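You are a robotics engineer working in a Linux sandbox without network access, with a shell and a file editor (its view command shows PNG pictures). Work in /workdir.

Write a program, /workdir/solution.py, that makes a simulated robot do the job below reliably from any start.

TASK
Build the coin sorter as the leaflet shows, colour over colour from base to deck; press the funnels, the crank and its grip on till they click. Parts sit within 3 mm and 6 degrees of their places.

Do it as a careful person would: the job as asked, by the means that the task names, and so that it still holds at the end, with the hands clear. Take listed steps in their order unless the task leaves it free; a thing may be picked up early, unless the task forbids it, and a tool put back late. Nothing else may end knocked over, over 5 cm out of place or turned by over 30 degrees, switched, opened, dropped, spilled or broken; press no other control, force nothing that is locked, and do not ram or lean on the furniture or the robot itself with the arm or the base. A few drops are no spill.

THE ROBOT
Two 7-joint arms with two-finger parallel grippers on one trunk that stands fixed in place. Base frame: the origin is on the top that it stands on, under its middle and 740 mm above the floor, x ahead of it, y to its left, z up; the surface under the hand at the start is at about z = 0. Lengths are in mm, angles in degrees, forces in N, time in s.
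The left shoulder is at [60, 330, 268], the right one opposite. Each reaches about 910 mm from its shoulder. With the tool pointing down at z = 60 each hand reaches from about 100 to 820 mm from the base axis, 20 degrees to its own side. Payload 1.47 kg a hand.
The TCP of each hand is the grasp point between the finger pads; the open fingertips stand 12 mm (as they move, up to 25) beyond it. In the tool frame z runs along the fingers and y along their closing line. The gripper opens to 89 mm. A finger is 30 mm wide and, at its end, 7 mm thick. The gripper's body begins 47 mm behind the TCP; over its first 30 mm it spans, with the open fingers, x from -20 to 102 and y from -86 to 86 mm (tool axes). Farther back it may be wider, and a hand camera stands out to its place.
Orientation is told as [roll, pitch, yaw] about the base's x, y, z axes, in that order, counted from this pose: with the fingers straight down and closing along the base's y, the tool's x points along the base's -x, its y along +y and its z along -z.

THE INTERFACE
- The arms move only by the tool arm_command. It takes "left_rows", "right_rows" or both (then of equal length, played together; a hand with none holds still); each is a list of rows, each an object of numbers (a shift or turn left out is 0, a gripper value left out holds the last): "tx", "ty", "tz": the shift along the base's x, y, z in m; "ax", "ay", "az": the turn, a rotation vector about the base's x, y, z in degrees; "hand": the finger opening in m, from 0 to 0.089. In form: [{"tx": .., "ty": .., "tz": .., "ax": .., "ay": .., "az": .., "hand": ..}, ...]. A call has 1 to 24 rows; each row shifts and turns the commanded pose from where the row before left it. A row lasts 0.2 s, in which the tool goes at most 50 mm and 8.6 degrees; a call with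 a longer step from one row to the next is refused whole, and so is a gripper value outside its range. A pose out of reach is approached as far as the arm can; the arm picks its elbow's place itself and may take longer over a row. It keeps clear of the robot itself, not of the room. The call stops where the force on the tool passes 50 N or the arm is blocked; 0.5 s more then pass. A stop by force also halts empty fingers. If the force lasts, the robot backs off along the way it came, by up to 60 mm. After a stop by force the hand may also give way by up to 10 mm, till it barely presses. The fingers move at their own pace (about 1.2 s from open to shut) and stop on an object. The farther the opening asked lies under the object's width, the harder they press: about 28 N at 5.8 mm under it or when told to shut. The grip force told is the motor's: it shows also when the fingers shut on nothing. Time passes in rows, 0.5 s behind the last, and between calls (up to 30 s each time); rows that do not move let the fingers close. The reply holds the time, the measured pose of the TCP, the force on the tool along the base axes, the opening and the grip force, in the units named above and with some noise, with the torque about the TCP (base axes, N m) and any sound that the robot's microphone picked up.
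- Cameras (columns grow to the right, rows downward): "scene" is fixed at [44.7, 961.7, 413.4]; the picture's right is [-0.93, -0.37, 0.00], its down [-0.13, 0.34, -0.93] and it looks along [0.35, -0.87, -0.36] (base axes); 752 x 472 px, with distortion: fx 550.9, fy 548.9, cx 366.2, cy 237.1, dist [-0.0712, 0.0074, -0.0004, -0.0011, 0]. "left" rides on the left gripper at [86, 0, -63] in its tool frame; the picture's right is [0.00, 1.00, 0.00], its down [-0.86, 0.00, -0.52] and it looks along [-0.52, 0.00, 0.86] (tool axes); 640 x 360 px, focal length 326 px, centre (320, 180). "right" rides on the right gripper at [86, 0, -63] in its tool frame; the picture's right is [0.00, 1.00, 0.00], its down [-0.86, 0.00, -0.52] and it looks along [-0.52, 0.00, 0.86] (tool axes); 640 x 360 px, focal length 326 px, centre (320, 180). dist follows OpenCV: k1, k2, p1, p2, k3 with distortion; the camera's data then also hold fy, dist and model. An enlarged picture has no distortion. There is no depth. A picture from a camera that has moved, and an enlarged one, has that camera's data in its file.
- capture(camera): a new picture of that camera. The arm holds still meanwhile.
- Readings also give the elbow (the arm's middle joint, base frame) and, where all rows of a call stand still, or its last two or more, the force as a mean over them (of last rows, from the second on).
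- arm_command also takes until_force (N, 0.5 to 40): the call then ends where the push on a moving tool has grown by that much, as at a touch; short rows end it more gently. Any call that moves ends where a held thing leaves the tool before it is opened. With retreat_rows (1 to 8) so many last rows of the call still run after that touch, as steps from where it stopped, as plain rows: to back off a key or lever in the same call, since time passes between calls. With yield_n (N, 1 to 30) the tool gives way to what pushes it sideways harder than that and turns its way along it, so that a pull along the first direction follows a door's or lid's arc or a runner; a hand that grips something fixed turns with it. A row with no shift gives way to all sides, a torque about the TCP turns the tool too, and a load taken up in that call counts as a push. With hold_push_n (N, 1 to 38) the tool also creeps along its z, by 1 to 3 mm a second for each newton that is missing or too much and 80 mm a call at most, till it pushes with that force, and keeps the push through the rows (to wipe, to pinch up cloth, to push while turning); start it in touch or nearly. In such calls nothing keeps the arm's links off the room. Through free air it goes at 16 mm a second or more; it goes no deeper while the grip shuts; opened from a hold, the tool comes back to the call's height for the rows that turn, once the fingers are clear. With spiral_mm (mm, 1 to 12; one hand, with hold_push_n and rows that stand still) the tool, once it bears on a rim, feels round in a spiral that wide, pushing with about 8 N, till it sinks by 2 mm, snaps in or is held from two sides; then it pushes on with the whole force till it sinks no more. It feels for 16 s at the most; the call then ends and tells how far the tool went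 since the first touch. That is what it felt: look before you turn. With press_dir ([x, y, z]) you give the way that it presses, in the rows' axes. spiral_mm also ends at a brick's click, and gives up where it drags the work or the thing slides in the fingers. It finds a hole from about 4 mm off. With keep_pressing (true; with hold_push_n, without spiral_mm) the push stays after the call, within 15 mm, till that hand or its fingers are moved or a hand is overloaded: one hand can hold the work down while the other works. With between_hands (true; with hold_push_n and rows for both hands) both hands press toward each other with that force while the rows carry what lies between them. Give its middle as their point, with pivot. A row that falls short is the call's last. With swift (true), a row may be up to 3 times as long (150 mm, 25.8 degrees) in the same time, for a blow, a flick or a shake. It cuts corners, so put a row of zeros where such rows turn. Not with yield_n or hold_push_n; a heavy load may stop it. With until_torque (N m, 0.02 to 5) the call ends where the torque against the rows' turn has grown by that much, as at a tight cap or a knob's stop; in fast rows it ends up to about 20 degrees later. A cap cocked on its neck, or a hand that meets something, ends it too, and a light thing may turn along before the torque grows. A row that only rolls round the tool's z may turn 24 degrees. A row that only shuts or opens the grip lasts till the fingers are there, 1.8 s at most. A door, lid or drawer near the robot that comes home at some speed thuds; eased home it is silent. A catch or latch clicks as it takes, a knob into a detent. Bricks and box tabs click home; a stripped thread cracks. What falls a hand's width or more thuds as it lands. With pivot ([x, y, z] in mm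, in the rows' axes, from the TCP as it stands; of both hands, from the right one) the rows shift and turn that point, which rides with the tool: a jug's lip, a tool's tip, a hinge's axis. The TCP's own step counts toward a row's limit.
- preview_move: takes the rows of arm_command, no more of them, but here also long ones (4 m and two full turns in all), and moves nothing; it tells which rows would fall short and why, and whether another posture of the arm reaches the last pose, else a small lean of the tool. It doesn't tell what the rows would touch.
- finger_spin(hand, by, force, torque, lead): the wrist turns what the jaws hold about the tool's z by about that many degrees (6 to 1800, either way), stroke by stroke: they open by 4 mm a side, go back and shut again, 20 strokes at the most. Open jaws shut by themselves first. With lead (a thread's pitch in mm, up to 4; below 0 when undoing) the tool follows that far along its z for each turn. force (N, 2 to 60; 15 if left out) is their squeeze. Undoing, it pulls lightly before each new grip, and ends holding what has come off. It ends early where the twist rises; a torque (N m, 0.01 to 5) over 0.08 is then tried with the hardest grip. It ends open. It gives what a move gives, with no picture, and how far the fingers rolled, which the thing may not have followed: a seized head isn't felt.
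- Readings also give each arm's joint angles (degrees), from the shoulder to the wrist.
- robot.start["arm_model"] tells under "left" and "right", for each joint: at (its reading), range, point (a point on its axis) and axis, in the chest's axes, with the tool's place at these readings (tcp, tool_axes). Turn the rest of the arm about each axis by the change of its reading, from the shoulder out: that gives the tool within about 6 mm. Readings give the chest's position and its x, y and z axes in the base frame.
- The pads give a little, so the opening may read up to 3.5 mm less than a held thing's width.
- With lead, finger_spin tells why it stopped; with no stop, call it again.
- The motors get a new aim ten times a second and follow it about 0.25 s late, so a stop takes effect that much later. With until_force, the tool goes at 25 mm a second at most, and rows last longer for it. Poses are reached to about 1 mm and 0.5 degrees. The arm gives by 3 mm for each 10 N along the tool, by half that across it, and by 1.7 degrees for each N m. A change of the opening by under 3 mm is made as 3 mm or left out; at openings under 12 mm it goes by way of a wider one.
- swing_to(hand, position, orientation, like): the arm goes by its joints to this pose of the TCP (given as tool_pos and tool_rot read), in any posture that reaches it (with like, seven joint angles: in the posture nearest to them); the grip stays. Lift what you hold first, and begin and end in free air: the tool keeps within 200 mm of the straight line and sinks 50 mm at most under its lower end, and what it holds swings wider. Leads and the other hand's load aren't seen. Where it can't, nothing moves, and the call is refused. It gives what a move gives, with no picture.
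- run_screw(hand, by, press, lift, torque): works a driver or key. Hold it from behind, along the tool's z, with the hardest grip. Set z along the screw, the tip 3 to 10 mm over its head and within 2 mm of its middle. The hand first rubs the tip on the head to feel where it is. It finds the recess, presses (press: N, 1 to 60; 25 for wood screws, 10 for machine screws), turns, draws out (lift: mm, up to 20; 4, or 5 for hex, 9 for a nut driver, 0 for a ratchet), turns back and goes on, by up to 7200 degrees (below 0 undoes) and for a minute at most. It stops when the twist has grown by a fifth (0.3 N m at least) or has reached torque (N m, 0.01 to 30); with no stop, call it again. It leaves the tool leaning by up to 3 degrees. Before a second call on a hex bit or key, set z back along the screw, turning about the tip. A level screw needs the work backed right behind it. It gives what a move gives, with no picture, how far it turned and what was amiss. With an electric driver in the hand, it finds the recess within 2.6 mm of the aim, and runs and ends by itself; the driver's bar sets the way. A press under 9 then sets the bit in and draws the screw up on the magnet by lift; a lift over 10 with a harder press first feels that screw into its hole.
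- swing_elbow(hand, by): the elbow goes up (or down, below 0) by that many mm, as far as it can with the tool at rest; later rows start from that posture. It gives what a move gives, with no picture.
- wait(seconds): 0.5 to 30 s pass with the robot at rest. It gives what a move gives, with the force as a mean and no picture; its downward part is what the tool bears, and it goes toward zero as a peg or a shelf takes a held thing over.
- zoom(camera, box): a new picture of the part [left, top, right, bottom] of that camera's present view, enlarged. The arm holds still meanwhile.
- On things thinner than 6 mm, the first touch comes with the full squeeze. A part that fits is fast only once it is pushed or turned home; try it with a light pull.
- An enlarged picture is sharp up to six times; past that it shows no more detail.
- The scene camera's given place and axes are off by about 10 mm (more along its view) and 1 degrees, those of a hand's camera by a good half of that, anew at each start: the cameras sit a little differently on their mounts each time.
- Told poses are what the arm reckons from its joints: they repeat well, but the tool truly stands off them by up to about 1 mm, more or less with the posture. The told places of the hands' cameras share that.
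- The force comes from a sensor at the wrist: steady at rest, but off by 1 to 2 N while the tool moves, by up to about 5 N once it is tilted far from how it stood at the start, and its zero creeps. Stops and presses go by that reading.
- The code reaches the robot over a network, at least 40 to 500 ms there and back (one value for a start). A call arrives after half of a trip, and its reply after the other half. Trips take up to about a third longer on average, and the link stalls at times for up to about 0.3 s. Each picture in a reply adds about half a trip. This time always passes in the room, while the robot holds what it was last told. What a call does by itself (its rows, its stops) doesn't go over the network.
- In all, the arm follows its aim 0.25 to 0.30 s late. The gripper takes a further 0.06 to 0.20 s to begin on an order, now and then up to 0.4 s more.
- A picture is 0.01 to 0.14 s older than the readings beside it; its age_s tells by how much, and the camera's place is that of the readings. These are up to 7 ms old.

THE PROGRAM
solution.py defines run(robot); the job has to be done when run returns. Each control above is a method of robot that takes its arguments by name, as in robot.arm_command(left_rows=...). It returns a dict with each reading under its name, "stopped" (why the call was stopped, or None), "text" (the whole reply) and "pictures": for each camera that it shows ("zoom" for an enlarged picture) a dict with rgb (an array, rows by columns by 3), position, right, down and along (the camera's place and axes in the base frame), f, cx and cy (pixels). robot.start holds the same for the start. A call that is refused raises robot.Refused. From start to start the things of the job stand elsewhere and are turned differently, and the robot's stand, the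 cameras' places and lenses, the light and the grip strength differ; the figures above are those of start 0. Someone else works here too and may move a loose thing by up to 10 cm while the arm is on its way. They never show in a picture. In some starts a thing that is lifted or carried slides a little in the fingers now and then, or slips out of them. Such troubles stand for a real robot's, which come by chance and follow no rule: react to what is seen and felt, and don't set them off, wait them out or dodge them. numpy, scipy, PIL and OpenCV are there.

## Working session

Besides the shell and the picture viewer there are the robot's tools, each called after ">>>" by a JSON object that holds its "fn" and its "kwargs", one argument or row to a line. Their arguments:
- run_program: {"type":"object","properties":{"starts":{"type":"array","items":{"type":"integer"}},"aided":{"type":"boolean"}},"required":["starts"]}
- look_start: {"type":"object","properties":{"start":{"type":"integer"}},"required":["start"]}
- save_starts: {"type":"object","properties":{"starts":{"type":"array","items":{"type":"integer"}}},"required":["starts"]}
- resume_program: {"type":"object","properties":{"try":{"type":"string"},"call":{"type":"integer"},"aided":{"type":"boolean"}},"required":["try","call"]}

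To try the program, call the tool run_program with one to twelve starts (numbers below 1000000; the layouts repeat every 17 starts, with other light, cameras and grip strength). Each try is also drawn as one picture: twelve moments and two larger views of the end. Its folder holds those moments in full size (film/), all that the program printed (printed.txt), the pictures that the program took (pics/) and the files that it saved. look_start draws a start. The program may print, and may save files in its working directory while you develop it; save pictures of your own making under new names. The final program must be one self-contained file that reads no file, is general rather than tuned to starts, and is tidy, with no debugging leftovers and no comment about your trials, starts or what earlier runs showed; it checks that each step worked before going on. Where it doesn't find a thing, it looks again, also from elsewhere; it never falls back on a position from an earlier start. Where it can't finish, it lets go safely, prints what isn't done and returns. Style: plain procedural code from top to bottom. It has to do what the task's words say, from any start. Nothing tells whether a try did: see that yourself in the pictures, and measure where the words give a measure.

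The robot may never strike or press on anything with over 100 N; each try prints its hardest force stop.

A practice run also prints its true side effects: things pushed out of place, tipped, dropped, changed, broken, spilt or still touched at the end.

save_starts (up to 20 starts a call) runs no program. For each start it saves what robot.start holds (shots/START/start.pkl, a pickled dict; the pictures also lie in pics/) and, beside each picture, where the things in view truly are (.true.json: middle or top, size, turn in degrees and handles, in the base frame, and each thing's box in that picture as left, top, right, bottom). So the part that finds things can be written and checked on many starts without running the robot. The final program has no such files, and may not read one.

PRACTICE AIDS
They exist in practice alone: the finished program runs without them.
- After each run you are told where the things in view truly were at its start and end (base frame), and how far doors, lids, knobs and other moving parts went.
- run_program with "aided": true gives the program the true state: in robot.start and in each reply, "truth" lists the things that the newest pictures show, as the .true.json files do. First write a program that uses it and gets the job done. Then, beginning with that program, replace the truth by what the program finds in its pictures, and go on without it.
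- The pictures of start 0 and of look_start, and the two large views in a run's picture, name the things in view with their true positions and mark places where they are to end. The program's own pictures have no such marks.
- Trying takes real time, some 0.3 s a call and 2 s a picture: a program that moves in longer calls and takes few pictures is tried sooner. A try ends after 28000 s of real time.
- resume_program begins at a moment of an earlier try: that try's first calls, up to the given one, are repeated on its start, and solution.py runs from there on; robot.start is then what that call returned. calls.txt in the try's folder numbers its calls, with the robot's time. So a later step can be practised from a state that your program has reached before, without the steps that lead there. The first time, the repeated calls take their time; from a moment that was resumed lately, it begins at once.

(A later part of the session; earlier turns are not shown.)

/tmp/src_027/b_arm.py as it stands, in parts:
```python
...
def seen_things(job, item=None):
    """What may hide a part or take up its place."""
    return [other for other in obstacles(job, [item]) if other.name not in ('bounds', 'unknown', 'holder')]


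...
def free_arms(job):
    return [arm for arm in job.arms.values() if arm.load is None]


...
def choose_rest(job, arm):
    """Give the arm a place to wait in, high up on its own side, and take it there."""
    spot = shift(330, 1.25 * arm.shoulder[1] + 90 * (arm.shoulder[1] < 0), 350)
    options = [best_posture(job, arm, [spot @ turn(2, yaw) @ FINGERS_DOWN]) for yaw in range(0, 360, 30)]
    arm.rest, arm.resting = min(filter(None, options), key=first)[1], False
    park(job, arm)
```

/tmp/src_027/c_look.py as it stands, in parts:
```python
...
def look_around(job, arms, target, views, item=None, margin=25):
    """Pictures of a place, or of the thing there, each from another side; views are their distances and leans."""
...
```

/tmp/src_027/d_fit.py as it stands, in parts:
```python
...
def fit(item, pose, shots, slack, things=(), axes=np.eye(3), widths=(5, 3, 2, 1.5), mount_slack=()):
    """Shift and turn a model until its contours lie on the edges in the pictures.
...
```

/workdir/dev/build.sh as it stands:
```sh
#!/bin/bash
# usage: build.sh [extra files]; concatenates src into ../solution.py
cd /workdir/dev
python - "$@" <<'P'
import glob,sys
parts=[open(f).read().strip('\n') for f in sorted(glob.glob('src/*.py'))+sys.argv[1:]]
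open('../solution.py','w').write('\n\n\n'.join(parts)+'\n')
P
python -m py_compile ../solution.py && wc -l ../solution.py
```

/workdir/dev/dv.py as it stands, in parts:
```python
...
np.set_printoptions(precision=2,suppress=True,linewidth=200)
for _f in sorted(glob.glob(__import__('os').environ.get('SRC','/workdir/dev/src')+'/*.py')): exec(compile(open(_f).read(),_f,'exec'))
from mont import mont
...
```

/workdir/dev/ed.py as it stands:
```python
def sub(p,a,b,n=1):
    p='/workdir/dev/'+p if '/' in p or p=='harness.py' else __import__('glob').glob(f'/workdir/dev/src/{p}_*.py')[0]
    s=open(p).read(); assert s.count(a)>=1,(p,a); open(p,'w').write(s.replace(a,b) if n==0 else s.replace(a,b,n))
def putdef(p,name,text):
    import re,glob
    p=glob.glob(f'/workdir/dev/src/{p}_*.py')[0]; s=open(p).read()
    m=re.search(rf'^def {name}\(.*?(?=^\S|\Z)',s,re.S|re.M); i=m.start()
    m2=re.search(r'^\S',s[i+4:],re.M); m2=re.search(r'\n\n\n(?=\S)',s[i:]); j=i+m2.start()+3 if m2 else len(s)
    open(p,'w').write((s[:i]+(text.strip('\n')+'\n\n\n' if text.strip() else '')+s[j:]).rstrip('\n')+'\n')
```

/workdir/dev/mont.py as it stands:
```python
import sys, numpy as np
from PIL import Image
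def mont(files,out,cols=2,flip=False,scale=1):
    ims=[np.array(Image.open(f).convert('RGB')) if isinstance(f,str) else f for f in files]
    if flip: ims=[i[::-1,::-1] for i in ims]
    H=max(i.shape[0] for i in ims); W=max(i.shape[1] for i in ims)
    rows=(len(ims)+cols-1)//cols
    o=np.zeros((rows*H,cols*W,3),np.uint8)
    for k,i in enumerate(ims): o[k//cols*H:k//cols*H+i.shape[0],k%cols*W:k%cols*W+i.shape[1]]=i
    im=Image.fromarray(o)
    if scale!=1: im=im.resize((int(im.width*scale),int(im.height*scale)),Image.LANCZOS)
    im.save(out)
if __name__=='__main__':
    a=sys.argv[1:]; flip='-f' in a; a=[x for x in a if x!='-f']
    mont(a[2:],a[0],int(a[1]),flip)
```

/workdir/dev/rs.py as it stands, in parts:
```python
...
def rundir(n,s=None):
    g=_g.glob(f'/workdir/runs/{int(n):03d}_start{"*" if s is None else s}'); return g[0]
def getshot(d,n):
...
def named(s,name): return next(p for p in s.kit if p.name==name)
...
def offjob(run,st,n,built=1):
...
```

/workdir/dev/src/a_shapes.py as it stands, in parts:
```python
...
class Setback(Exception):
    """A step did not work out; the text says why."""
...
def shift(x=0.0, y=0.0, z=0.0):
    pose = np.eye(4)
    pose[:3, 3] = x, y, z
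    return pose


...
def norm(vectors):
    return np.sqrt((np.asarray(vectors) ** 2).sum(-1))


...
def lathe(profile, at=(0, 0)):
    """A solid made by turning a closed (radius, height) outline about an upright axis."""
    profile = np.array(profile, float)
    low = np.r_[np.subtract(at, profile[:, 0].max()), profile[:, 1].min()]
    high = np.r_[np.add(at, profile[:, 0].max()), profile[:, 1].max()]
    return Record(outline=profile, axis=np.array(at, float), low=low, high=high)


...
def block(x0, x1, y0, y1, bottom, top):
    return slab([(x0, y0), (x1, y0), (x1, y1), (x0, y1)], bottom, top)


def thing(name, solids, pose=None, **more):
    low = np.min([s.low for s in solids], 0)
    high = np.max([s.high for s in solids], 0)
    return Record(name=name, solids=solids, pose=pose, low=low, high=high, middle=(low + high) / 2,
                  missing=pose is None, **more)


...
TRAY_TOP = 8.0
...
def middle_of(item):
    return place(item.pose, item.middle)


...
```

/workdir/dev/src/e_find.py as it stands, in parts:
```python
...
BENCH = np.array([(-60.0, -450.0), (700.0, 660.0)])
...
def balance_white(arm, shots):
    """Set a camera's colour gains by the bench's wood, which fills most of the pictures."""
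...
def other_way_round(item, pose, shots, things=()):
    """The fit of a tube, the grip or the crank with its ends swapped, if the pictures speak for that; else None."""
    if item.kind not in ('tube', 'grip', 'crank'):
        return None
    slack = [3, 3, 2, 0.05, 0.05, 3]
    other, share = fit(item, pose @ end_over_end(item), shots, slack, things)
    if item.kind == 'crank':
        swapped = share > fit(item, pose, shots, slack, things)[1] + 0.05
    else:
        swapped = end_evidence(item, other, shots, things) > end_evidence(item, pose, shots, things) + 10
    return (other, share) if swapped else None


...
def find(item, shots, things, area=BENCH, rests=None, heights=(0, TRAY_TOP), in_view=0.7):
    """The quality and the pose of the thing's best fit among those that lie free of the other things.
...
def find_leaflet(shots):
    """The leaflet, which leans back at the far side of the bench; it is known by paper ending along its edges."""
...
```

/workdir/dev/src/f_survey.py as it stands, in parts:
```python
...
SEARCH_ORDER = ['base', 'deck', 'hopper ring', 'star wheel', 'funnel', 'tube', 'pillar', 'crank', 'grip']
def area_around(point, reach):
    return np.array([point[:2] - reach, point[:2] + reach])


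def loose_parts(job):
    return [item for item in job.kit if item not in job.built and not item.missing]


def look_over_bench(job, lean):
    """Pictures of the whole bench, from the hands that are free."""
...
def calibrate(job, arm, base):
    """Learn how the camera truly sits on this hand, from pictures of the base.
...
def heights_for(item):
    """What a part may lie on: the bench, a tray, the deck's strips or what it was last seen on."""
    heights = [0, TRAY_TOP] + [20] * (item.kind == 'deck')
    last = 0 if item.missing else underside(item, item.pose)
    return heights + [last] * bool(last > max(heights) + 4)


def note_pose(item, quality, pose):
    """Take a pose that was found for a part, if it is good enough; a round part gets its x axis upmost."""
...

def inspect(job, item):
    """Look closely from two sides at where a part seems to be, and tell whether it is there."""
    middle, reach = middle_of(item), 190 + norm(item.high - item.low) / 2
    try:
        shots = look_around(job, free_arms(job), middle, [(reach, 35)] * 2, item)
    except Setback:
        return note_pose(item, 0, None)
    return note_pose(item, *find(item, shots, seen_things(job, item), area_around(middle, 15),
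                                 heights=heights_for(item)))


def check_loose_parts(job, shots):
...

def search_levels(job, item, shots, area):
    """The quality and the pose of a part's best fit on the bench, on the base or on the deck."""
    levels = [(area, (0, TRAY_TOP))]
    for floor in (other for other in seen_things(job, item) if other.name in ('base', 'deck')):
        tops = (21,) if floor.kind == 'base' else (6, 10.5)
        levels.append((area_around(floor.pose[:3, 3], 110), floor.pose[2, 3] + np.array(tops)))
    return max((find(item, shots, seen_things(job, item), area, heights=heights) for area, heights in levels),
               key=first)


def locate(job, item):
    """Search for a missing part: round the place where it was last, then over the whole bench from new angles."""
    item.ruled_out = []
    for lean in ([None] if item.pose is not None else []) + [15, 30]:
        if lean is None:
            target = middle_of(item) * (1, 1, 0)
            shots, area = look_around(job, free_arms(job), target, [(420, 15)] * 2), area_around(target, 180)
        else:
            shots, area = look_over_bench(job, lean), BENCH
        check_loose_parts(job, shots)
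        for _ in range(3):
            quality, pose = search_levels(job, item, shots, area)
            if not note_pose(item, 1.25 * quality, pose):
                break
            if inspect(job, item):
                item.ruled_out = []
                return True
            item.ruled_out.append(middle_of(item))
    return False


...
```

```bash
cd /workdir/runs; ls | tail -15; grep -n "!!\|locate\|find " 027_start353/log.txt | sed -n 1,70p | cut -c1-200
```

```text
024_start204
025_start213
026_start215
027_start340
027_start341
027_start342
027_start343
027_start345
027_start346
027_start347
027_start349
027_start350
027_start353
027_start354
027_start355
3: 121.3 #92   find leaflet 1-8 (0.61,<[522.5 104.6   3.6] z[47  0 88] a89.6>) [3s]
4: 121.3 #92   find deck 1-8 (0.61,<[379.6 435.8  19.2] z[  0   0 100] a-89.7>) [3s]
5: 121.3 #92   find hopper ring 1-8 (0.49,<[218.5 292.6   9. ] z[  0   0 100] a-4.6>) [1s]
6: 121.3 #92   find star wheel 1-8 (0.67,<[189.4 464.1   9.5] z[  0   0 100] a65.7>) [2s]
7: 121.3 #92   find green funnel 1-8 (0.66,<[ 276.2 -195.7    7.9] z[  0   0 100] a-5.7>) [4s]
8: 121.3 #92   find red funnel 1-8 (0.60,<[  63.  -235.2    2.7] z[  0   0 100] a7.4>) [4s]
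9: 121.3 #92   find blue funnel 1-8 (0.46,<[164.  -86.3   4.3] z[-27  -3  96] a-84.5>) [5s]
10: 121.3 #92   find orange funnel 1-8 (0.70,<[ 229.4 -280.3    9. ] z[  0   0 100] a-2.2>) [7s]
11: 121.3 #92   find green tube 1-8 (0.72,<[ 470.4 -234.1   12. ] z[-100    3    0] a-91.8>) [1s]
12: 121.3 #92   find red tube 1-8 (0.56,<[ 222.9 -137.5    9.7] z[ -2   2 100] a-6.9>) [1s]
13: 121.3 #92   find blue tube 1-8 (0.54,<[ 311.1 -280.5    8.2] z[  0   0 100] a-4.7>) [2s]
14: 121.3 #92   find orange tube 1-8 (0.59,<[ 413.4 -103.2    2.5] z[  0   0 100] a3.4>) [3s]
15: 121.3 #92   find pillar 1-8 (0.56,<[456.4  -4.    1. ] z[ -3   0 100] a7.5>) [3s]
16: 121.3 #92   find pillar 1-8 (0.54,<[ 357.7 -217.9   10.1] z[  0   0 100] a-10.8>) [3s]
17: 121.3 #92   find pillar 1-8 (0.53,<[ 357.  -151.5   10.3] z[  0   0 100] a-1.8>) [3s]
18: 121.3 #92   find pillar 1-8 (0.51,<[356.6 -86.8   7.3] z[  0   0 100] a-11.5>) [3s]
19: 121.3 #92   find crank 1-8 (0.50,<[369.7 275.8   9.1] z[  0   0 100] a84.6>) [39s]
20: 121.3 #92   find grip 1-8 (0.51,<[159.2 514.2   4.7] z[100   3   0] a91.8>) [18s]
30: 268.9 #173  > locate pillar
32: 288.1 #186   find pillar 37-38 (0.25,<[382.8 -57.    2.5] z[   1 -100    0] a0.3>) [13s]
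33: 288.1 #186   find pillar 37-38 (0.42,<[252.2 195.   29.6] z[ 99 -15   0] a81.3>) [9s]
34: 288.1 #186   find pillar 37-38 (0.39,<[445.8 496.5  35.8] z[ -5 -99  14] a-4.4>) [14s]
36: 327.9 #195   find pillar 37-38 (0.25,<[382.8 -57.    2.5] z[   1 -100    0] a0.3>) [14s]
37: 327.9 #195   find pillar 37-38 (0.34,<[263.5 187.6  28. ] z[ 96 -19  21] a78.6>) [11s]
38: 327.9 #195   find pillar 37-38 (0.39,<[445.8 496.5  35.8] z[ -5 -99  14] a-4.4>) [16s]
40: 368.1 #203   find pillar 37-38 (0.25,<[382.8 -57.    2.5] z[   1 -100    0] a0.3>) [12s]
41: 368.1 #203   find pillar 37-38 (0.34,<[263.5 187.6  28. ] z[ 96 -19  21] a78.6>) [8s]
42: 368.1 #203   find pillar 37-38 (0.27,<[369.  523.3  29.8] z[ 65 -73  21] a41.8>) [11s]
45: 461.4 #253   find pillar 45-52 (0.18,<[296.3 514.4  19.3] z[100   1   0] a90.7>) [79s]
46: 461.4 #253   find pillar 45-52 (0.24,<[212.3 212.2  14.5] z[ 99 -16   0] a80.6>) [13s]
47: 461.4 #253   find pillar 45-52 (0.21,<[293.5 358.   30. ] z[100   1   0] a90.8>) [27s]
49: 543.2 #292   find pillar 53-60 (0.00,None) [87s]
50: 543.2 #292   find pillar 53-60 (0.19,<[215.7 101.5  29.7] z[15 99  0] a171.4>) [9s]
51: 543.2 #292   find pillar 53-60 (0.28,<[294.9 357.9  23.8] z[100   1   0] a90.8>) [24s]
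52: 543.2 #292  locate pillar = False  [371s]
53: 543.2 #292  > locate grip
55: 586.1 #302   find grip 61-62 (0.59,<[282.3 524.7  23.1] z[   0 -100   -3] a0.0>) [4s]
56: 586.1 #302   find grip 61-62 (0.24,<[233.8 120.2  30.2] z[-41  91   0] a-155.8>) [1s]
57: 586.1 #302   find grip 61-62 (0.65,<[401.9 426.2  40.9] z[-23 -97   0] a-13.1>) [5s]
59: 608.1 #311   find grip 61-62 (0.59,<[282.3 524.7  23.1] z[   0 -100   -3] a0.0>) [4s]
60: 608.1 #311   find grip 61-62 (0.24,<[233.8 120.2  30.2] z[-41  91   0] a-155.8>) [1s]
61: 608.1 #311   find grip 61-62 (0.41,<[355.3 459.8  41.6] z[-76  65   0] a-130.3>) [5s]
63: 632.0 #321   find grip 61-62 (0.38,<[152.3 513.8   1.5] z[100   2   0] a-88.8>) [4s]
64: 632.0 #321   find grip 61-62 (0.24,<[233.8 120.2  30.2] z[-41  91   0] a-155.8>) [1s]
65: 632.0 #321   find grip 61-62 (0.41,<[355.3 459.8  41.6] z[-76  65   0] a-130.3>) [5s]
68: 711.4 #372   find grip 69-76 (0.60,<[448.9   1.5  11.4] z[ 91 -41   0] a-114.4>) [34s]
69: 711.4 #372   find grip 69-76 (0.29,<[208.8 129.2  33.4] z[-15 -99   0] a-8.6>) [4s]
70: 711.4 #372   find grip 69-76 (0.00,None) [12s]
72: 762.3 #386  locate grip = True  [93s]
110: 927.5 #492  do_step blue tube !! the fingers met something on their way to the blue tube
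114: 930.7 #495  > locate blue tube
116: 942.9 #505   find blue tube 93-94 (0.60,<[ 310.9 -280.9    4.5] z[  0   0 100] a-4.7>) [1s]
117: 942.9 #505   find blue tube 93-94 (0.08,<[366.8 -11.6  31.9] z[-30  92  26] a-161.8>) [0s]
118: 942.9 #505   find blue tube 93-94 (0.00,None) [0s]
120: 954.1 #513  locate blue tube = True  [5s]
125: 967.3 #522  > locate pillar
127: 975.9 #529   find pillar 99-100 (0.36,<[139.1 233.9  -2.8] z[98  0 21] a89.8>) [19s]
128: 975.9 #529   find pillar 99-100 (0.31,<[280.8  -4.8  28.2] z[ 99 -14   0] a81.8>) [11s]
129: 975.9 #529   find pillar 99-100 (0.47,<[436.  489.5  38.4] z[ 13 -99  -6] a8.0>) [13s]
131:1024.2 #542   find pillar 99-100 (0.36,<[139.1 233.9  -2.8] z[98  0 21] a89.8>) [18s]
132:1024.2 #542   find pillar 99-100 (0.31,<[280.8  -4.8  28.2] z[ 99 -14   0] a81.8>) [11s]
133:1024.2 #542   find pillar 99-100 (0.33,<[437.6 511.   35.4] z[-15 -97  21] a-8.8>) [14s]
135:1062.4 #549   find pillar 99-100 (0.36,<[148.8 316.5   6. ] z[ 12 -99   0] a6.8>) [17s]
136:1062.4 #549   find pillar 99-100 (0.31,<[280.8  -4.8  28.2] z[ 99 -14   0] a81.8>) [11s]
137:1062.4 #549   find pillar 99-100 (0.33,<[437.6 511.   35.4] z[-15 -97  21] a-8.8>) [14s]
140:1153.7 #597   find pillar 107-114 (0.22,<[456.1 351.8  23.5] z[  1 100   0] a179.6>) [70s]
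141:1153.7 #597   find pillar 107-114 (0.21,<[212.6 208.4  22.2] z[ 99 -16   0] a80.7>) [18s]
142:1153.7 #597   find pillar 107-114 (0.23,<[463.6 473.6  14.7] z[   0 -100    0] a0.0>) [20s]
144:1238.2 #636   find pillar 115-122 (0.17,<[460.8 461.9  15.3] z[   1 -100   -1] a0.5>) [93s]
145:1238.2 #636   find pillar 115-122 (0.20,<[214.9 131.7  27.4] z[-12 -99   0] a-7.0>) [10s]
```

```bash
cd /workdir/runs; sed -n '20,31p;70,125p' 027_start353/log.txt | cut -c1-220; grep -n "pillar" 027_start353/log.txt | sed -n '45,90p' | cut -c1-200; ls 027_start353 | grep -v shot
```

```text
 121.3 #92   find grip 1-8 (0.51,<[159.2 514.2   4.7] z[100   3   0] a91.8>) [18s]
 167.5 #104  inspect hopper ring = True shot20 q0.63 <[218.1 292.9   8.8] z[  0   0 100] a1.3> 
 179.6 #113  inspect blue funnel = True shot22 q0.68 <[163.4 -86.5   4.8] z[-28   0  96] a-0.7> [4s]
 196.8 #123  inspect green tube = True shot24 q0.74 <[ 405.8 -231.5   12.5] z[100  -4   0] a-2.1> [2s]
 208.2 #131  inspect pillar = False shot26 q0.12 <[456.4  -4.    1. ] z[ -3   0 100] a7.5> [3s]
 220.6 #139  inspect pillar = True shot28 q0.74 <[ 356.9 -217.5    8.6] z[  0   0 100] a-3.1> [2s]
 229.3 #146  inspect pillar = True shot30 q0.76 <[ 356.8 -151.5    8.8] z[  0   0 100] a-2.9> [2s]
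 240.5 #154  inspect pillar = True shot32 q0.77 <[357.2 -85.4   8.8] z[  0   0 100] a-2.6> [2s]
 256.8 #165  inspect crank = True shot34 q0.73 <[370.5 275.    8.2] z[  0   0 100] a85.3> [3s]
 268.9 #173  inspect grip = False shot36 q0.21 <[159.2 514.2  10.5] z[100   3   0] a1.8> [3s]
 268.9 #173  > locate pillar
 288.1 #186   check_loose_parts  = None ['pillar', 'grip'] 
 711.4 #372   find grip 69-76 (0.00,None) [12s]
 762.3 #386   inspect grip = True shot78 q0.70 <[449.5  -0.8  10.7] z[ 92 -40   0] a156.4> 
 762.3 #386  locate grip = True  [93s]
 762.3 #386  plan_transfer hopper ring = plan left c63 tool <[272.5 320.   51. ] z[-18  29 -94] a121.3> q[ 25. -29.  -3. 154. -14.  72. 150.]  [6s]
 762.3 #386  plan_transfer crank = plan left c51 tool <[370.7 278.   35.7] z[   0    0 -100] a85.3> q[ 12. -26.  -3. 153.  -1.  52.  96.]  
 762.3 #386  plan_transfer grip = plan right c158 tool <[465.5  -7.8  27.7] z[   0    0 -100] a-23.6> q[ 34.  13.   5. 112.  -1.  55.  63.]  
 762.3 #386  > do_step green tube
 762.3 #386   plan_transfer green tube = plan right c135 tool <[ 459.2 -233.4   31.6] z[-50   2 -87] a-2.1> q[ 2. 31.  8. 85.  2. 93. 12.]  
 790.9 #398   follow green tube shot79 = True q0.75 <[ 406.5 -231.2   12.7] z[100  -4   0] a-2.0> 
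 797.4 #401   follow green tube shot80 = True q0.74 <[ 406.9 -230.9   13. ] z[100  -4   0] a-2.1> 
 812.9 #411   carry right = <[265.2 127.7   9. ] z[  0   0 100] a-38.7> [  14.   19.   30.  117.   54.   70. -129.] 
 818.3 #414   measure_load shot81 d [-2.7 -0.4  2.5] [-0.5 -0.6 -0.7] share 0.82 fits 12 w 24.7
 818.3 #414   measure_anchor base = True 0.77 <[290.9  93.3   0.1] z[  0   0 100] a-98.8> 
 824.1 #418      bear 6: at [281.5 115.6  64.5] aim [282.1 115.6  64.8] F [0.1 0.1 0. ] w 24.7
 826.0 #420      bear 6: at [281.5 115.6  63.5] aim [281.8 115.9  63.5] F [0.2 0.  0.1] w 24.7
 827.8 #422      bear 12: at [281.6 115.7  63.3] aim [281.5 116.2  62.3] F [-0.1 -0.1  2.8] w 24.7
 830.5 #425   push_home <[282.1 115.6  65.8] z[-69  54 -49] a139.5> = -2.56 <[281.5 116.   63.3] z[-68  54 -49] a139.7> 
 836.1 #430   measure_anchor base = True 0.77 <[290.5  93.4   0.1] z[  0   0 100] a-98.9> 
 836.1 #430   sits_right green tube (shot82) = False q0.76 off [-3.3 -6.3 -6.2] (9.45,0.00) 
 847.1 #439   measure_anchor base = True 0.71 <[290.5  93.2  -0.3] z[  0   0 100] a-98.7> 
 847.1 #439   sits_right green tube (shot83,shot84) = True q0.66 off [-0.7  0.6  0.9] (1.25,0.01) 
 847.1 #439  > do_step red tube
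 847.1 #439   plan_transfer red tube = plan right c58 tool <[ 222.1 -132.5   72.9] z[ -1 -28 -96] a-97.2> q[ 23. -27.  35. 148.   6.  67. 147.]  [4s]
 861.4 #446   follow red tube shot85 = True q0.81 <[ 222.2 -137.2    7.7] z[  0   0 100] a83.1> 
 865.6 #449   follow red tube shot86 = True q0.88 <[ 222.2 -137.     8.1] z[  0   0 100] a83.1> 
 878.1 #457   carry right = <[256.3  68.1   8.7] z[  0   0 100] a126.3> [ 31.   5.  41. 117. -17.  70. 133.] 
 884.3 #460   measure_load shot87 d [-0.4 -0.3  0.2] [-0.1  0.  -0. ] share 0.80 fits 2 w 25.2
 884.3 #460   measure_anchor base = True 0.70 <[290.5  93.9   0.1] z[  0   0 100] a-98.7> 
 889.2 #463       | arm_command stopped in row 10 (right hand): touch 
 890.3 #464      bear 6: at [253.6  72.3  72.4] aim [253.7  71.8  72.4] F [-0.3  0.3  0.2] w 25.2
 893.0 #467   push_home <[253.7  71.8  72.6] z[ 15 -21 -97] a-54.0> = -0.27 <[253.7  72.4  72.4] z[ 16 -21 -96] a-54.0> 
 898.0 #472   measure_anchor base = True 0.77 <[290.7  93.7   0.1] z[  0   0 100] a-98.7> 
 898.0 #472   sits_right red tube (shot88) = False q0.72 off [ 5.9  3.7 -1.8] (3.66,6.97) 
 911.5 #482   measure_anchor base = True 0.68 <[290.1  93.6  -0.1] z[  0   0 100] a-98.8> 
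 911.5 #482   sits_right red tube (shot89,shot90) = True q0.70 off [-0.2 -0.1  1.2] (1.26,0.01) 
 911.5 #482  > do_step blue tube
 911.5 #482   plan_transfer blue tube = plan right c48 tool <[ 311.2 -280.4   71. ] z[   0    0 -100] a85.3> q[  1. -41.  11. 163.   8.  58. -81.]  
 920.7 #487   follow blue tube shot91 = True q0.87 <[ 309.7 -279.6    8.2] z[  0   0 100] a-94.7> 
 924.8 #490   follow blue tube shot92 = True q0.89 <[ 310.1 -279.9    7.8] z[ -1   0 100] a-94.7> 
 927.5 #492      | arm_command stopped in row 6 (right hand): touch 
 927.5 #492  do_step blue tube !! the fingers met something on their way to the blue tube
 927.5 #492  > withdraw right
 930.7 #495  > fell_into_place blue tube
 930.7 #495  fell_into_place blue tube = False  
 930.7 #495  > locate blue tube
 942.9 #505   check_loose_parts  = None ['blue tube', 'pillar'] 
 942.9 #505   find blue tube 93-94 (0.60,<[ 310.9 -280.9    4.5] z[  0   0 100] a-4.7>) [1s]
 942.9 #505   find blue tube 93-94 (0.08,<[366.8 -11.6  31.9] z[-30  92  26] a-161.8>) [0s]
 942.9 #505   find blue tube 93-94 (0.00,None) [0s]
 954.1 #513   inspect blue tube = True shot96 q0.69 <[ 309.8 -279.6    8.4] z[  0   0 100] a-6.1> 
 954.1 #513  locate blue tube = True  [5s]
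 954.1 #513  > fell_into_place pillar
 967.3 #522   measure_anchor base = True 0.69 <[290.9  93.4  -0.5] z[  0   0 100] a-98.8> 
 967.3 #522   sits_right pillar (shot97,shot98) = False q0.11 off [2.6 0.8 1.5] (3.09,0.00) 
 967.3 #522  fell_into_place pillar = False  
 967.3 #522  > locate pillar
132:1024.2 #542   find pillar 99-100 (0.31,<[280.8  -4.8  28.2] z[ 99 -14   0] a81.8>) [11s]
133:1024.2 #542   find pillar 99-100 (0.33,<[437.6 511.   35.4] z[-15 -97  21] a-8.8>) [14s]
134:1062.4 #549   inspect pillar = False shot104 q0.26 <[139.1 233.9   6.3] z[98  0 21] a179.8> [5s]
135:1062.4 #549   find pillar 99-100 (0.36,<[148.8 316.5   6. ] z[ 12 -99   0] a6.8>) [17s]
136:1062.4 #549   find pillar 99-100 (0.31,<[280.8  -4.8  28.2] z[ 99 -14   0] a81.8>) [11s]
137:1062.4 #549   find pillar 99-100 (0.33,<[437.6 511.   35.4] z[-15 -97  21] a-8.8>) [14s]
138:1098.3 #555   inspect pillar = False shot106 q0.16 <[148.8 316.5   9.1] z[ 12 -99   0] a-83.2> [2s]
139:1153.7 #597   check_loose_parts  = None ['pillar'] 
140:1153.7 #597   find pillar 107-114 (0.22,<[456.1 351.8  23.5] z[  1 100   0] a179.6>) [70s]
141:1153.7 #597   find pillar 107-114 (0.21,<[212.6 208.4  22.2] z[ 99 -16   0] a80.7>) [18s]
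142:1153.7 #597   find pillar 107-114 (0.23,<[463.6 473.6  14.7] z[   0 -100    0] a0.0>) [20s]
143:1238.2 #636   check_loose_parts  = None ['pillar'] 
144:1238.2 #636   find pillar 115-122 (0.17,<[460.8 461.9  15.3] z[   1 -100   -1] a0.5>) [93s]
145:1238.2 #636   find pillar 115-122 (0.20,<[214.9 131.7  27.4] z[-12 -99   0] a-7.0>) [10s]
146:1238.2 #636   find pillar 115-122 (0.21,<[347.3 357.1  30.4] z[100   0   0] a90.2>) [22s]
147:1238.2 #636  locate pillar = False  [389s]
248:1631.2 #905  > do_step pillar
249:1631.2 #905   > locate pillar
250:1685.7 #948    check_loose_parts  = None ['pillar'] 
251:1685.7 #948    find pillar 143-150 (0.21,<[314.9 352.9  12.7] z[100   0   0] a90.2>) [85s]
252:1685.7 #948    find pillar 143-150 (0.21,<[209.2 106.1  29.3] z[  6 100   0] a176.7>) [14s]
253:1685.7 #948    find pillar 143-150 (0.26,<[293.3 358.6  29.2] z[100   1   0] a90.8>) [32s]
254:1770.1 #989    check_loose_parts  = None ['pillar'] 
255:1770.1 #989    find pillar 151-158 (0.19,<[326.9 360.    9.3] z[100   1   0] a90.4>) [90s]
256:1770.1 #989    find pillar 151-158 (0.21,<[210.6  64.4  29.8] z[23 95 21] a166.2>) [14s]
257:1770.1 #989    find pillar 151-158 (0.28,<[293.8 358.7  24.4] z[100   1   0] a90.5>) [23s]
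258:1770.1 #989   locate pillar = False  [268s]
259:1770.1 #989  do_step pillar !! the pillar is not to be found
261:1801.3 #990  > do_step pillar
262:1801.3 #990   plan_transfer pillar = plan right c51 tool <[ 356.9 -217.5  107.6] z[   0    0 -100] a161.9> q[   8.  -29.   12.  149.    7.   59. -147.]  
263:1813.8 #998   follow pillar shot159 = True q0.78 <[ 356.8 -218.3    8.2] z[  0   0 100] a-18.1> 
264:1817.3 #1001  follow pillar shot160 = True q0.78 <[ 356.7 -218.7    8.5] z[  0   0 100] a-18.1> 
277:1859.2 #1034  sits_right pillar (shot162) = False q0.82 off [ 0.6 -1.2  3.1] (3.37,0.02) 
279:1869.4 #1042  sits_right pillar (shot163,shot164) = True q0.69 off [ 0.1 -0.2  0.7] (0.75,0.02) 
280:1869.4 #1042 > do_step pillar
281:1869.4 #1042  plan_transfer pillar = plan right c36 tool <[ 356.7 -151.5  107.8] z[   0    0 -100] a42.1> q[  4. -24.  25. 144.  12.  58. -21.]  [2s]
282:1877.1 #1047  follow pillar shot165 = True q0.86 <[ 356.7 -151.5    8.6] z[  0   0 100] a-137.9> 
283:1880.5 #1050  follow pillar shot166 = True q0.90 <[ 356.6 -151.7    8.4] z[  0   0 100] a-137.9> 
290:1913.2 #1073  sits_right pillar (shot168) = False q0.80 off [ 1.5 -0.4 -2.7] (3.10,0.03) 
292:1923.3 #1081  sits_right pillar (shot169,shot170) = True q0.78 off [-0.2  0.1  1.1] (1.18,0.03) 
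293:1923.3 #1081 > do_step pillar
294:1923.3 #1081  plan_transfer pillar = plan right c36 tool <[357.1 -85.4 107.8] z[   0    0 -100] a-77.6> q[ 14. -15.  24. 138.   7.  56. 111.]  [2s]
295:1929.6 #1085  follow pillar shot171 = True q0.78 <[357.7 -86.1   9.4] z[  0   0 100] a102.4> 
296:1933.1 #1088  follow pillar shot172 = True q0.79 <[357.6 -86.    8.9] z[  0   0 100] a102.4> 
303:1964.7 #1112  sits_right pillar (shot174) = True q0.81 off [-1.2 -0.4 -0.8] (1.48,0.01) 
304:1964.7 #1112 > do_step pillar
calls.txt
film
film.png
log.txt
pics
printed.txt
solution.py
```

```bash
cd /workdir/runs; sed -n '304,330p' 027_start353/log.txt | cut -c1-220; cat ../dev/mv.py; cat ../dev/rs.py; cd ../dev; OMP_NUM_THREADS=1 python mv.py 27:353:1 27:353:2 27:353:45 27:353:91
```

```text
1964.7 #1112 > do_step pillar
1964.7 #1112  > locate pillar
2025.7 #1156   check_loose_parts  = None ['pillar'] 
2025.7 #1156   find pillar 175-182 (0.57,<[ 357.5 -283.6    9.4] z[  0   0 100] a11.3>) [80s]
2025.7 #1156   find pillar 175-182 (0.27,<[206.   66.4  27.7] z[ 8 98 21] a175.6>) [20s]
2025.7 #1156   find pillar 175-182 (0.20,<[293.8 358.4  32.6] z[100   0   0] a90.0>) [30s]
2074.7 #1170   inspect pillar = True shot184 q0.78 <[ 356.6 -284.     8.5] z[  0   0 100] a2.1> 
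2074.7 #1170  locate pillar = True  [136s]
2074.7 #1170  plan_transfer pillar = plan right c38 tool <[ 356.7 -283.9  107.5] z[   0    0 -100] a62.1> q[  1. -32.   7. 152.   4.  60. -57.]  
2081.4 #1174  follow pillar shot185 = True q0.86 <[ 356.7 -283.5    8.4] z[  0   0 100] a-117.9> 
2084.8 #1177  follow pillar shot186 = True q0.89 <[ 356.7 -283.7    8.7] z[  0   0 100] a-117.9> 
2099.6 #1186  carry right = <[229.7 176.8   9.2] z[  0   0 100] a-53.8> [ 68.  12.   4. 101.  -1.  67. -54.] 
2105.7 #1189  measure_load shot187 d [ 0.3 -0.4 -0.1] [-0.   0.6 -0. ] share 0.77 fits 12 w 18.0
2105.7 #1189  measure_anchor base = True 0.81 <[290.4  93.3  -0.2] z[  0   0 100] a-98.7> 
2111.8 #1193     bear 6: at [229.3 177.7 108.5] aim [229.4 177.2 107. ] F [-0.3  0.6  2.3] w 18.0
2114.4 #1196  push_home <[229.4 177.2 108. ] z[   0   -1 -100] a126.1> = 0.50 <[229.5 177.6 108.7] z[   0   -1 -100] a126.1> 
2120.4 #1201  measure_anchor base = True 0.80 <[290.6  93.4  -0.4] z[  0   0 100] a-98.7> 
2120.4 #1201  sits_right pillar (shot188) = False q0.78 off [-1.4 -0.9  2.9] (3.32,0.01) 
2130.7 #1209  measure_anchor base = True 0.77 <[290.9  94.1  -0.4] z[  0   0 100] a-98.7> 
2130.7 #1209  sits_right pillar (shot189,shot190) = True q0.71 off [-0.3 -0.5  0.6] (0.78,0.02) 
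2130.7 #1209 > do_step deck
2130.7 #1209  > look_over_base (funnel,pillar)
2140.3 #1216   measure_anchor base = True 0.81 <[290.2  93.8  -0.2] z[  0   0 100] a-98.8> 
2140.3 #1216   measure_anchor base = True 0.82 <[290.2  93.8  -0.2] z[  0   0 100] a-98.8> 
2140.3 #1216   sits_right green funnel (shot191,shot192) = True q0.70 off [-0.4 -0.3  0.5] (0.70,0.01) 
2140.3 #1216   measure_anchor base = True 0.82 <[290.2  93.8  -0.2] z[  0   0 100] a-98.8> 
2140.3 #1216   sits_right red funnel (shot191,shot192) = True q0.71 off [ 0.5 -0.3  0.2] (0.61,0.00) 
from rs import *
ims=[]; raw='-r' in sys.argv
for a in [x for x in sys.argv[1:] if x!='-r']:
    r,s,n=a.split(':'); sh=getshot(rundir(r,s),int(n)); K=[p for p in sh.kit if p.pose is not None]
    im=sh.rgb.copy() if raw else cv2.resize(draw(sh,K,things=K),None,fx=.5,fy=.5,interpolation=cv2.INTER_AREA)
    cv2.putText(im,a,(4,16),0,.5,(255,255,0),1); ims.append(im)
mont(ims,'/tmp/v.png',2)
from dv import *
import glob as _g
def rundir(n,s=None):
    g=_g.glob(f'/workdir/runs/{int(n):03d}_start{"*" if s is None else s}'); return g[0]
def getshot(d,n):
    D=pickle.load(open(f'{d}/shot{n}.pkl','rb'))
    arm=Record(name=D['arm'],mount=D['mount'],gains=D['gains'],load=None,refused=[])
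    kit=make_kit()
    for p,q in zip(kit,D['poses']): p.pose=q; p.missing=q is None
    room=make_room()
    for name,pose in D['room']:
        if name=='leaflet': L=make_leaflet(); L.pose=pose; L.missing=False; room.append(L)
    s=Record(arm=arm,rgb=cv2.imdecode(D['png'],1),tool=D['tool'],focal=D['focal'],centre=D['centre'],fingers=thing('fingers',finger_solids(D['opening']),D['tool']),layers={},kit=kit,room=room,n=n,D=D)
    return s
def named(s,name): return next(p for p in s.kit if p.name==name)
def others(s,item): return [p for p in s.kit+s.room if p.pose is not None and p is not item and p.name!='bounds']
def offjob(run,st,n,built=1):
    d=rundir(run,st); last=getshot(d,n); S=[getshot(d,k) for k in range(1,9)]
    cal={}
    for k in range(19,max(n,45)+1)[::-1]:
        s=getshot(d,k); cal.setdefault(s.arm.name,s.arm)
    for k in range(46,100):
        if len(cal)==2 or not __import__('os').path.exists(f'{d}/shot{k}.pkl'): break
        s=getshot(d,k); cal.setdefault(s.arm.name,s.arm)
    for s in S: s.arm=cal[s.arm.name]
    start=pickle.load(open('/workdir/shots/0/start.pkl','rb'))
    room=[thing('leaflet',t.solids,t.pose) if t.name=='leaflet' else t for t in last.room]
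    room+=[thing('holder', [lathe([(10, 0), (17, 0), (17, 21), (10, 21)])], p) for nm,p in last.D['room'] if nm=='holder']
    job=Record(readings=dict(start),room=room,kit=last.kit,built=last.kit[:built],steps=make_steps(last.kit),arms={n:make_arm(start,n) for n in HANDS},overview=S,refused=[],shunned=[],dice=np.random.default_rng(0))
    for arm in job.arms.values():
        spot = shift(330, 1.25 * arm.shoulder[1] + 90 * (arm.shoulder[1] < 0), 350)
        arm.rest=min(filter(None,[best_posture(job, arm, [spot @ turn(2, yaw) @ FINGERS_DOWN]) for yaw in range(0, 360, 30)]), key=first)[1]
    return job
if __name__=='__main__':
    a=sys.argv[1:]; raw='-r' in a; a=[x for x in a if x!='-r']; d=rundir(*a[0].split(':')); ims=[]
    for n in a[1:]:
        s=getshot(d,int(n)); K=[p for p in s.kit if p.pose is not None]
        im=s.rgb.copy() if raw else cv2.resize(draw(s,K,things=K),None,fx=.5,fy=.5,interpolation=cv2.INTER_AREA)
        cv2.putText(im,n,(4,16),0,.5,(255,255,0),1); ims.append(im)
    mont(ims,'/tmp/v.png',2)
```

View /tmp/v.png

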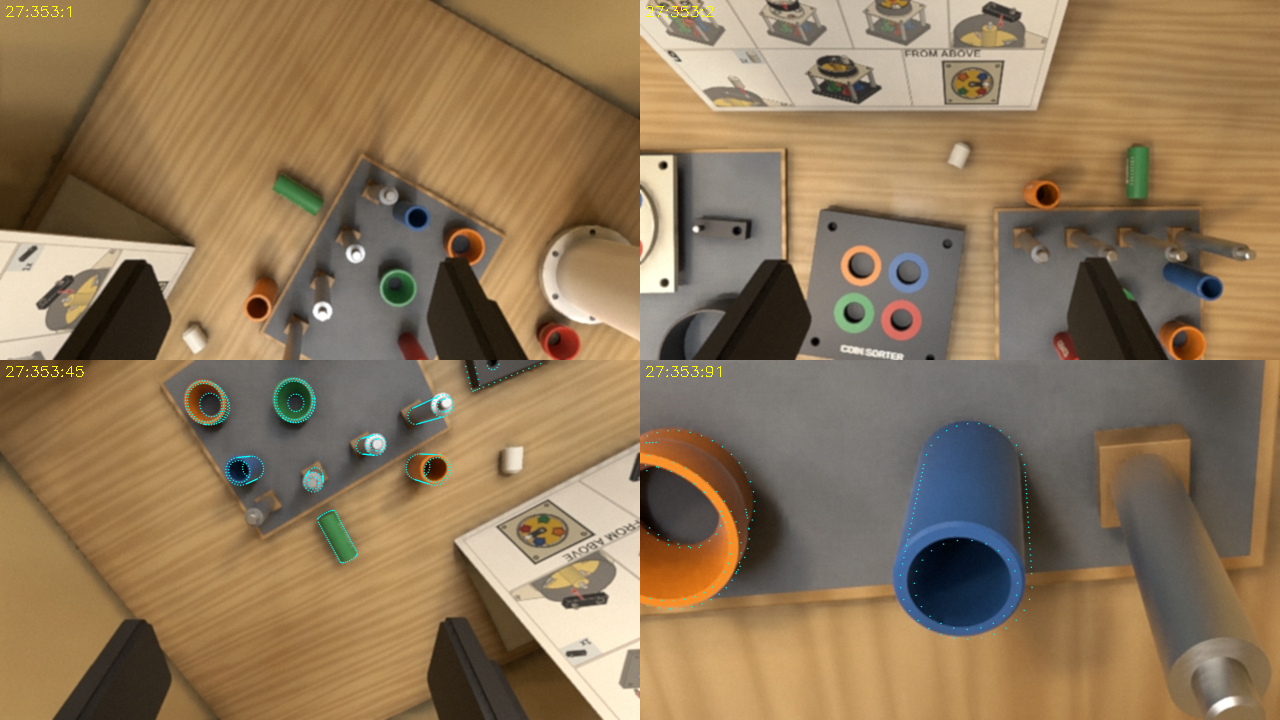

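```bash
cd /workdir/dev; cat ed.py | head -40; cat > /tmp/e1.py <<'P'
import sys; sys.path.insert(0,'/workdir/dev')
from ed import *
sub('e', "swapped = share > fit(item, pose, shots, slack, things)[1] + 0.05", "swapped = share > max(fit(item, pose, shots, slack, things)[1] + 0.05, 0.3)")
putdef('f','search_levels','''def search_levels(job, item, shots, area):
    """The quality and the pose of a part's best fit on the bench, on the base or on the deck.

    Its likeliest rest gets a search of its own, so that the many other ones cannot crowd it out.
    """
    things = seen_things(job, item)
    searches = [(area, item.rests[:1], (0, TRAY_TOP)), (area, None, (0, TRAY_TOP))]
    for floor in (other for other in things if other.name in ('base', 'deck')):
        tops = (21,) if floor.kind == 'base' else (6, 10.5)
        searches.append((area_around(floor.pose[:3, 3], 110), None, floor.pose[2, 3] + np.array(tops)))
    return max((find(item, shots, things, *search) for search in searches), key=first)
''')
putdef('f','survey','''def spot_parts(job):
    """Search the first pictures for the missing parts, and tell which of those found need a closer look."""
    doubtful = []
    for item in sorted((item for item in job.kit if item.missing), key=lambda item: SEARCH_ORDER.index(item.kind)):
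        rests = item.rests[:1 if item.kind in ('pillar', 'crank') else 4]
        quality, pose = find(item, job.overview, seen_things(job), rests=rests, heights=heights_for(item))
        deceptive = item.kind in ('pillar', 'crank', 'grip') or item.ruled_out
        if note_pose(item, quality, pose) and (deceptive or quality < 0.52 or pose[2, 2] < 0.9):
            doubtful.append(item)
    return doubtful


def survey(job):
    """Find the base, calibrate both cameras on it, and find the leaflet and the parts."""
    base, shots = job.kit[0], job.overview
    unknown = thing('unknown', [block(90, 900, -900, 900, 0, 130), block(490, 900, -900, 900, 0, 280)], np.eye(4))
    job.room.append(unknown)
    for arm in job.arms.values():
        choose_rest(job, arm)
    for lean in (0, 15, 30):
        shots += look_over_bench(job, lean)
        for arm in {shot.arm for shot in shots}:
            balance_white(arm, [shot for shot in shots if shot.arm is arm])
        if note_pose(base, *max((find(base, [shot], [], heights=(0,)) for shot in shots), key=first)):
            break
    else:
        raise Setback('the base is not to be found')
    for arm in reversed(job.arms.values()):
        calibrate(job, arm, base)
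    leaflet = find_leaflet(shots)
    job.room.append(thing('leaflet', [block(530, 900, -900, 900, 0, 280)], np.eye(4)) if leaflet.missing else leaflet)
    for _ in range(2):
        doubtful = spot_parts(job)
        if not any(item.missing for item in job.kit):
            job.room = [item for item in job.room if item is not unknown]
        for item in doubtful:
            inspect(job, item)
    for item in job.kit:
        if item.missing:
            locate(job, item)
    job.room = [item for item in job.room if item is not unknown]
    job.room += [thing('holder', [lathe([(10, 0), (17, 0), (17, 21), (10, 21)])], shift(*item.pose[:2, 3]))
                 for item in loose_parts(job) if item.kind == 'pillar']
''')
putdef('f','inspect','''def inspect(job, item):
    """Look closely from two sides at where a part seems to be; tell whether it is there, or else rule the spot out."""
    middle, reach = middle_of(item), 190 + norm(item.high - item.low) / 2
    try:
        shots = look_around(job, free_arms(job), middle, [(reach, 35)] * 2, item)
        sighting = find(item, shots, seen_things(job, item), area_around(middle, 15), heights=heights_for(item))
    except Setback:
        sighting = 0, None
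    item.ruled_out = [] if note_pose(item, *sighting) else item.ruled_out + [middle]
    return not item.missing
''')
sub('f','''            if inspect(job, item):
                item.ruled_out = []
                return True
            item.ruled_out.append(middle_of(item))
''','''            if inspect(job, item):
                return True
''')
P
python /tmp/e1.py; ./build.sh; cat dv.py | head -20
cat > t47.py <<'P'
from rs import *
import time
job=offjob(27,353,36)
for p in job.kit: p.ruled_out=[]
print([p.name for p in job.kit if p.missing])
pil=[p for p in job.kit if p.missing and p.kind=='pillar'][0]; pil.ruled_out=[np.array([456.4,-4,56])]
g=named(job,'grip'); g.ruled_out=[np.array([173,514,10])]
t=time.time(); d=spot_parts(job); print([(p.name,p.pose[:3,3]) for p in d], time.time()-t)
pil.missing=True; pil.ruled_out=[]
S=[getshot(rundir(27,353),k) for k in range(45,53)]
print(find(pil,S,seen_things(job,pil),BENCH,pil.rests[:1]))
P
OMP_NUM_THREADS=1 python t47.py
```

```text
def sub(p,a,b,n=1):
    p='/workdir/dev/'+p if '/' in p or p=='harness.py' else __import__('glob').glob(f'/workdir/dev/src/{p}_*.py')[0]
    s=open(p).read(); assert s.count(a)>=1,(p,a); open(p,'w').write(s.replace(a,b) if n==0 else s.replace(a,b,n))
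def putdef(p,name,text):
    import re,glob
    p=glob.glob(f'/workdir/dev/src/{p}_*.py')[0]; s=open(p).read()
    m=re.search(rf'^def {name}\(.*?(?=^\S|\Z)',s,re.S|re.M); i=m.start()
    m2=re.search(r'^\S',s[i+4:],re.M); m2=re.search(r'\n\n\n(?=\S)',s[i:]); j=i+m2.start()+3 if m2 else len(s)
    open(p,'w').write((s[:i]+(text.strip('\n')+'\n\n\n' if text.strip() else '')+s[j:]).rstrip('\n')+'\n')
2211 ../solution.py
import glob,pickle,json,sys,time
import numpy as np
np.set_printoptions(precision=2,suppress=True,linewidth=200)
for _f in sorted(glob.glob(__import__('os').environ.get('SRC','/workdir/dev/src')+'/*.py')): exec(compile(open(_f).read(),_f,'exec'))
from mont import mont
STARTS=[35,36,37,38,39,40,41,43,44,47,49,50]
def load(s):
    D=pickle.load(open(f"/workdir/runs/011_start{s}/shots.pkl","rb"))
    for S in D["cal"].values():
        d=np.mean([(x.told@inverse(CAMERA)-x.later)[:3,3] for x in S],0)
        for x in S: x.tool=x.later
        for x in D['survey']:
            if x.arm is S[0].arm: x.tool=shift(*-d)@x.told@inverse(CAMERA)
    return D
NAMES={'dime':'green','cent':'red','nickel':'blue','quarter':'orange'}
def truth_name(n):
    w=n.split()
    if w[0] in NAMES: return NAMES[w[0]]+' '+w[-1]
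    return {'sorter base':'base','sorter pillar':'pillar','sorting deck':'deck','sorter crank':'crank','crank grip':'grip','coin sorter leaflet':'leaflet'}.get(n,n)
def truth_kit(truth):
['pillar']
[('pillar', array([ 358.4 , -283.55,   10.02]))] 2.20664644241333
(np.float64(0.5478528018873964), array([[   0.99,    0.11,    0.  ,  357.76],
       [  -0.11,    0.99,    0.  , -283.33],
       [  -0.  ,   -0.  ,    1.  ,   10.05],
       [   0.  ,    0.  ,    0.  ,    1.  ]]))
```

```bash
cd /workdir/dev; ./build.sh harness.py; rm -rf /tmp/src_028; cp -r src /tmp/src_028; df -h /workdir | tail -1
```

```text
2304 ../solution.py
/dev/vda        252G  7.3G   74G   9% /
```

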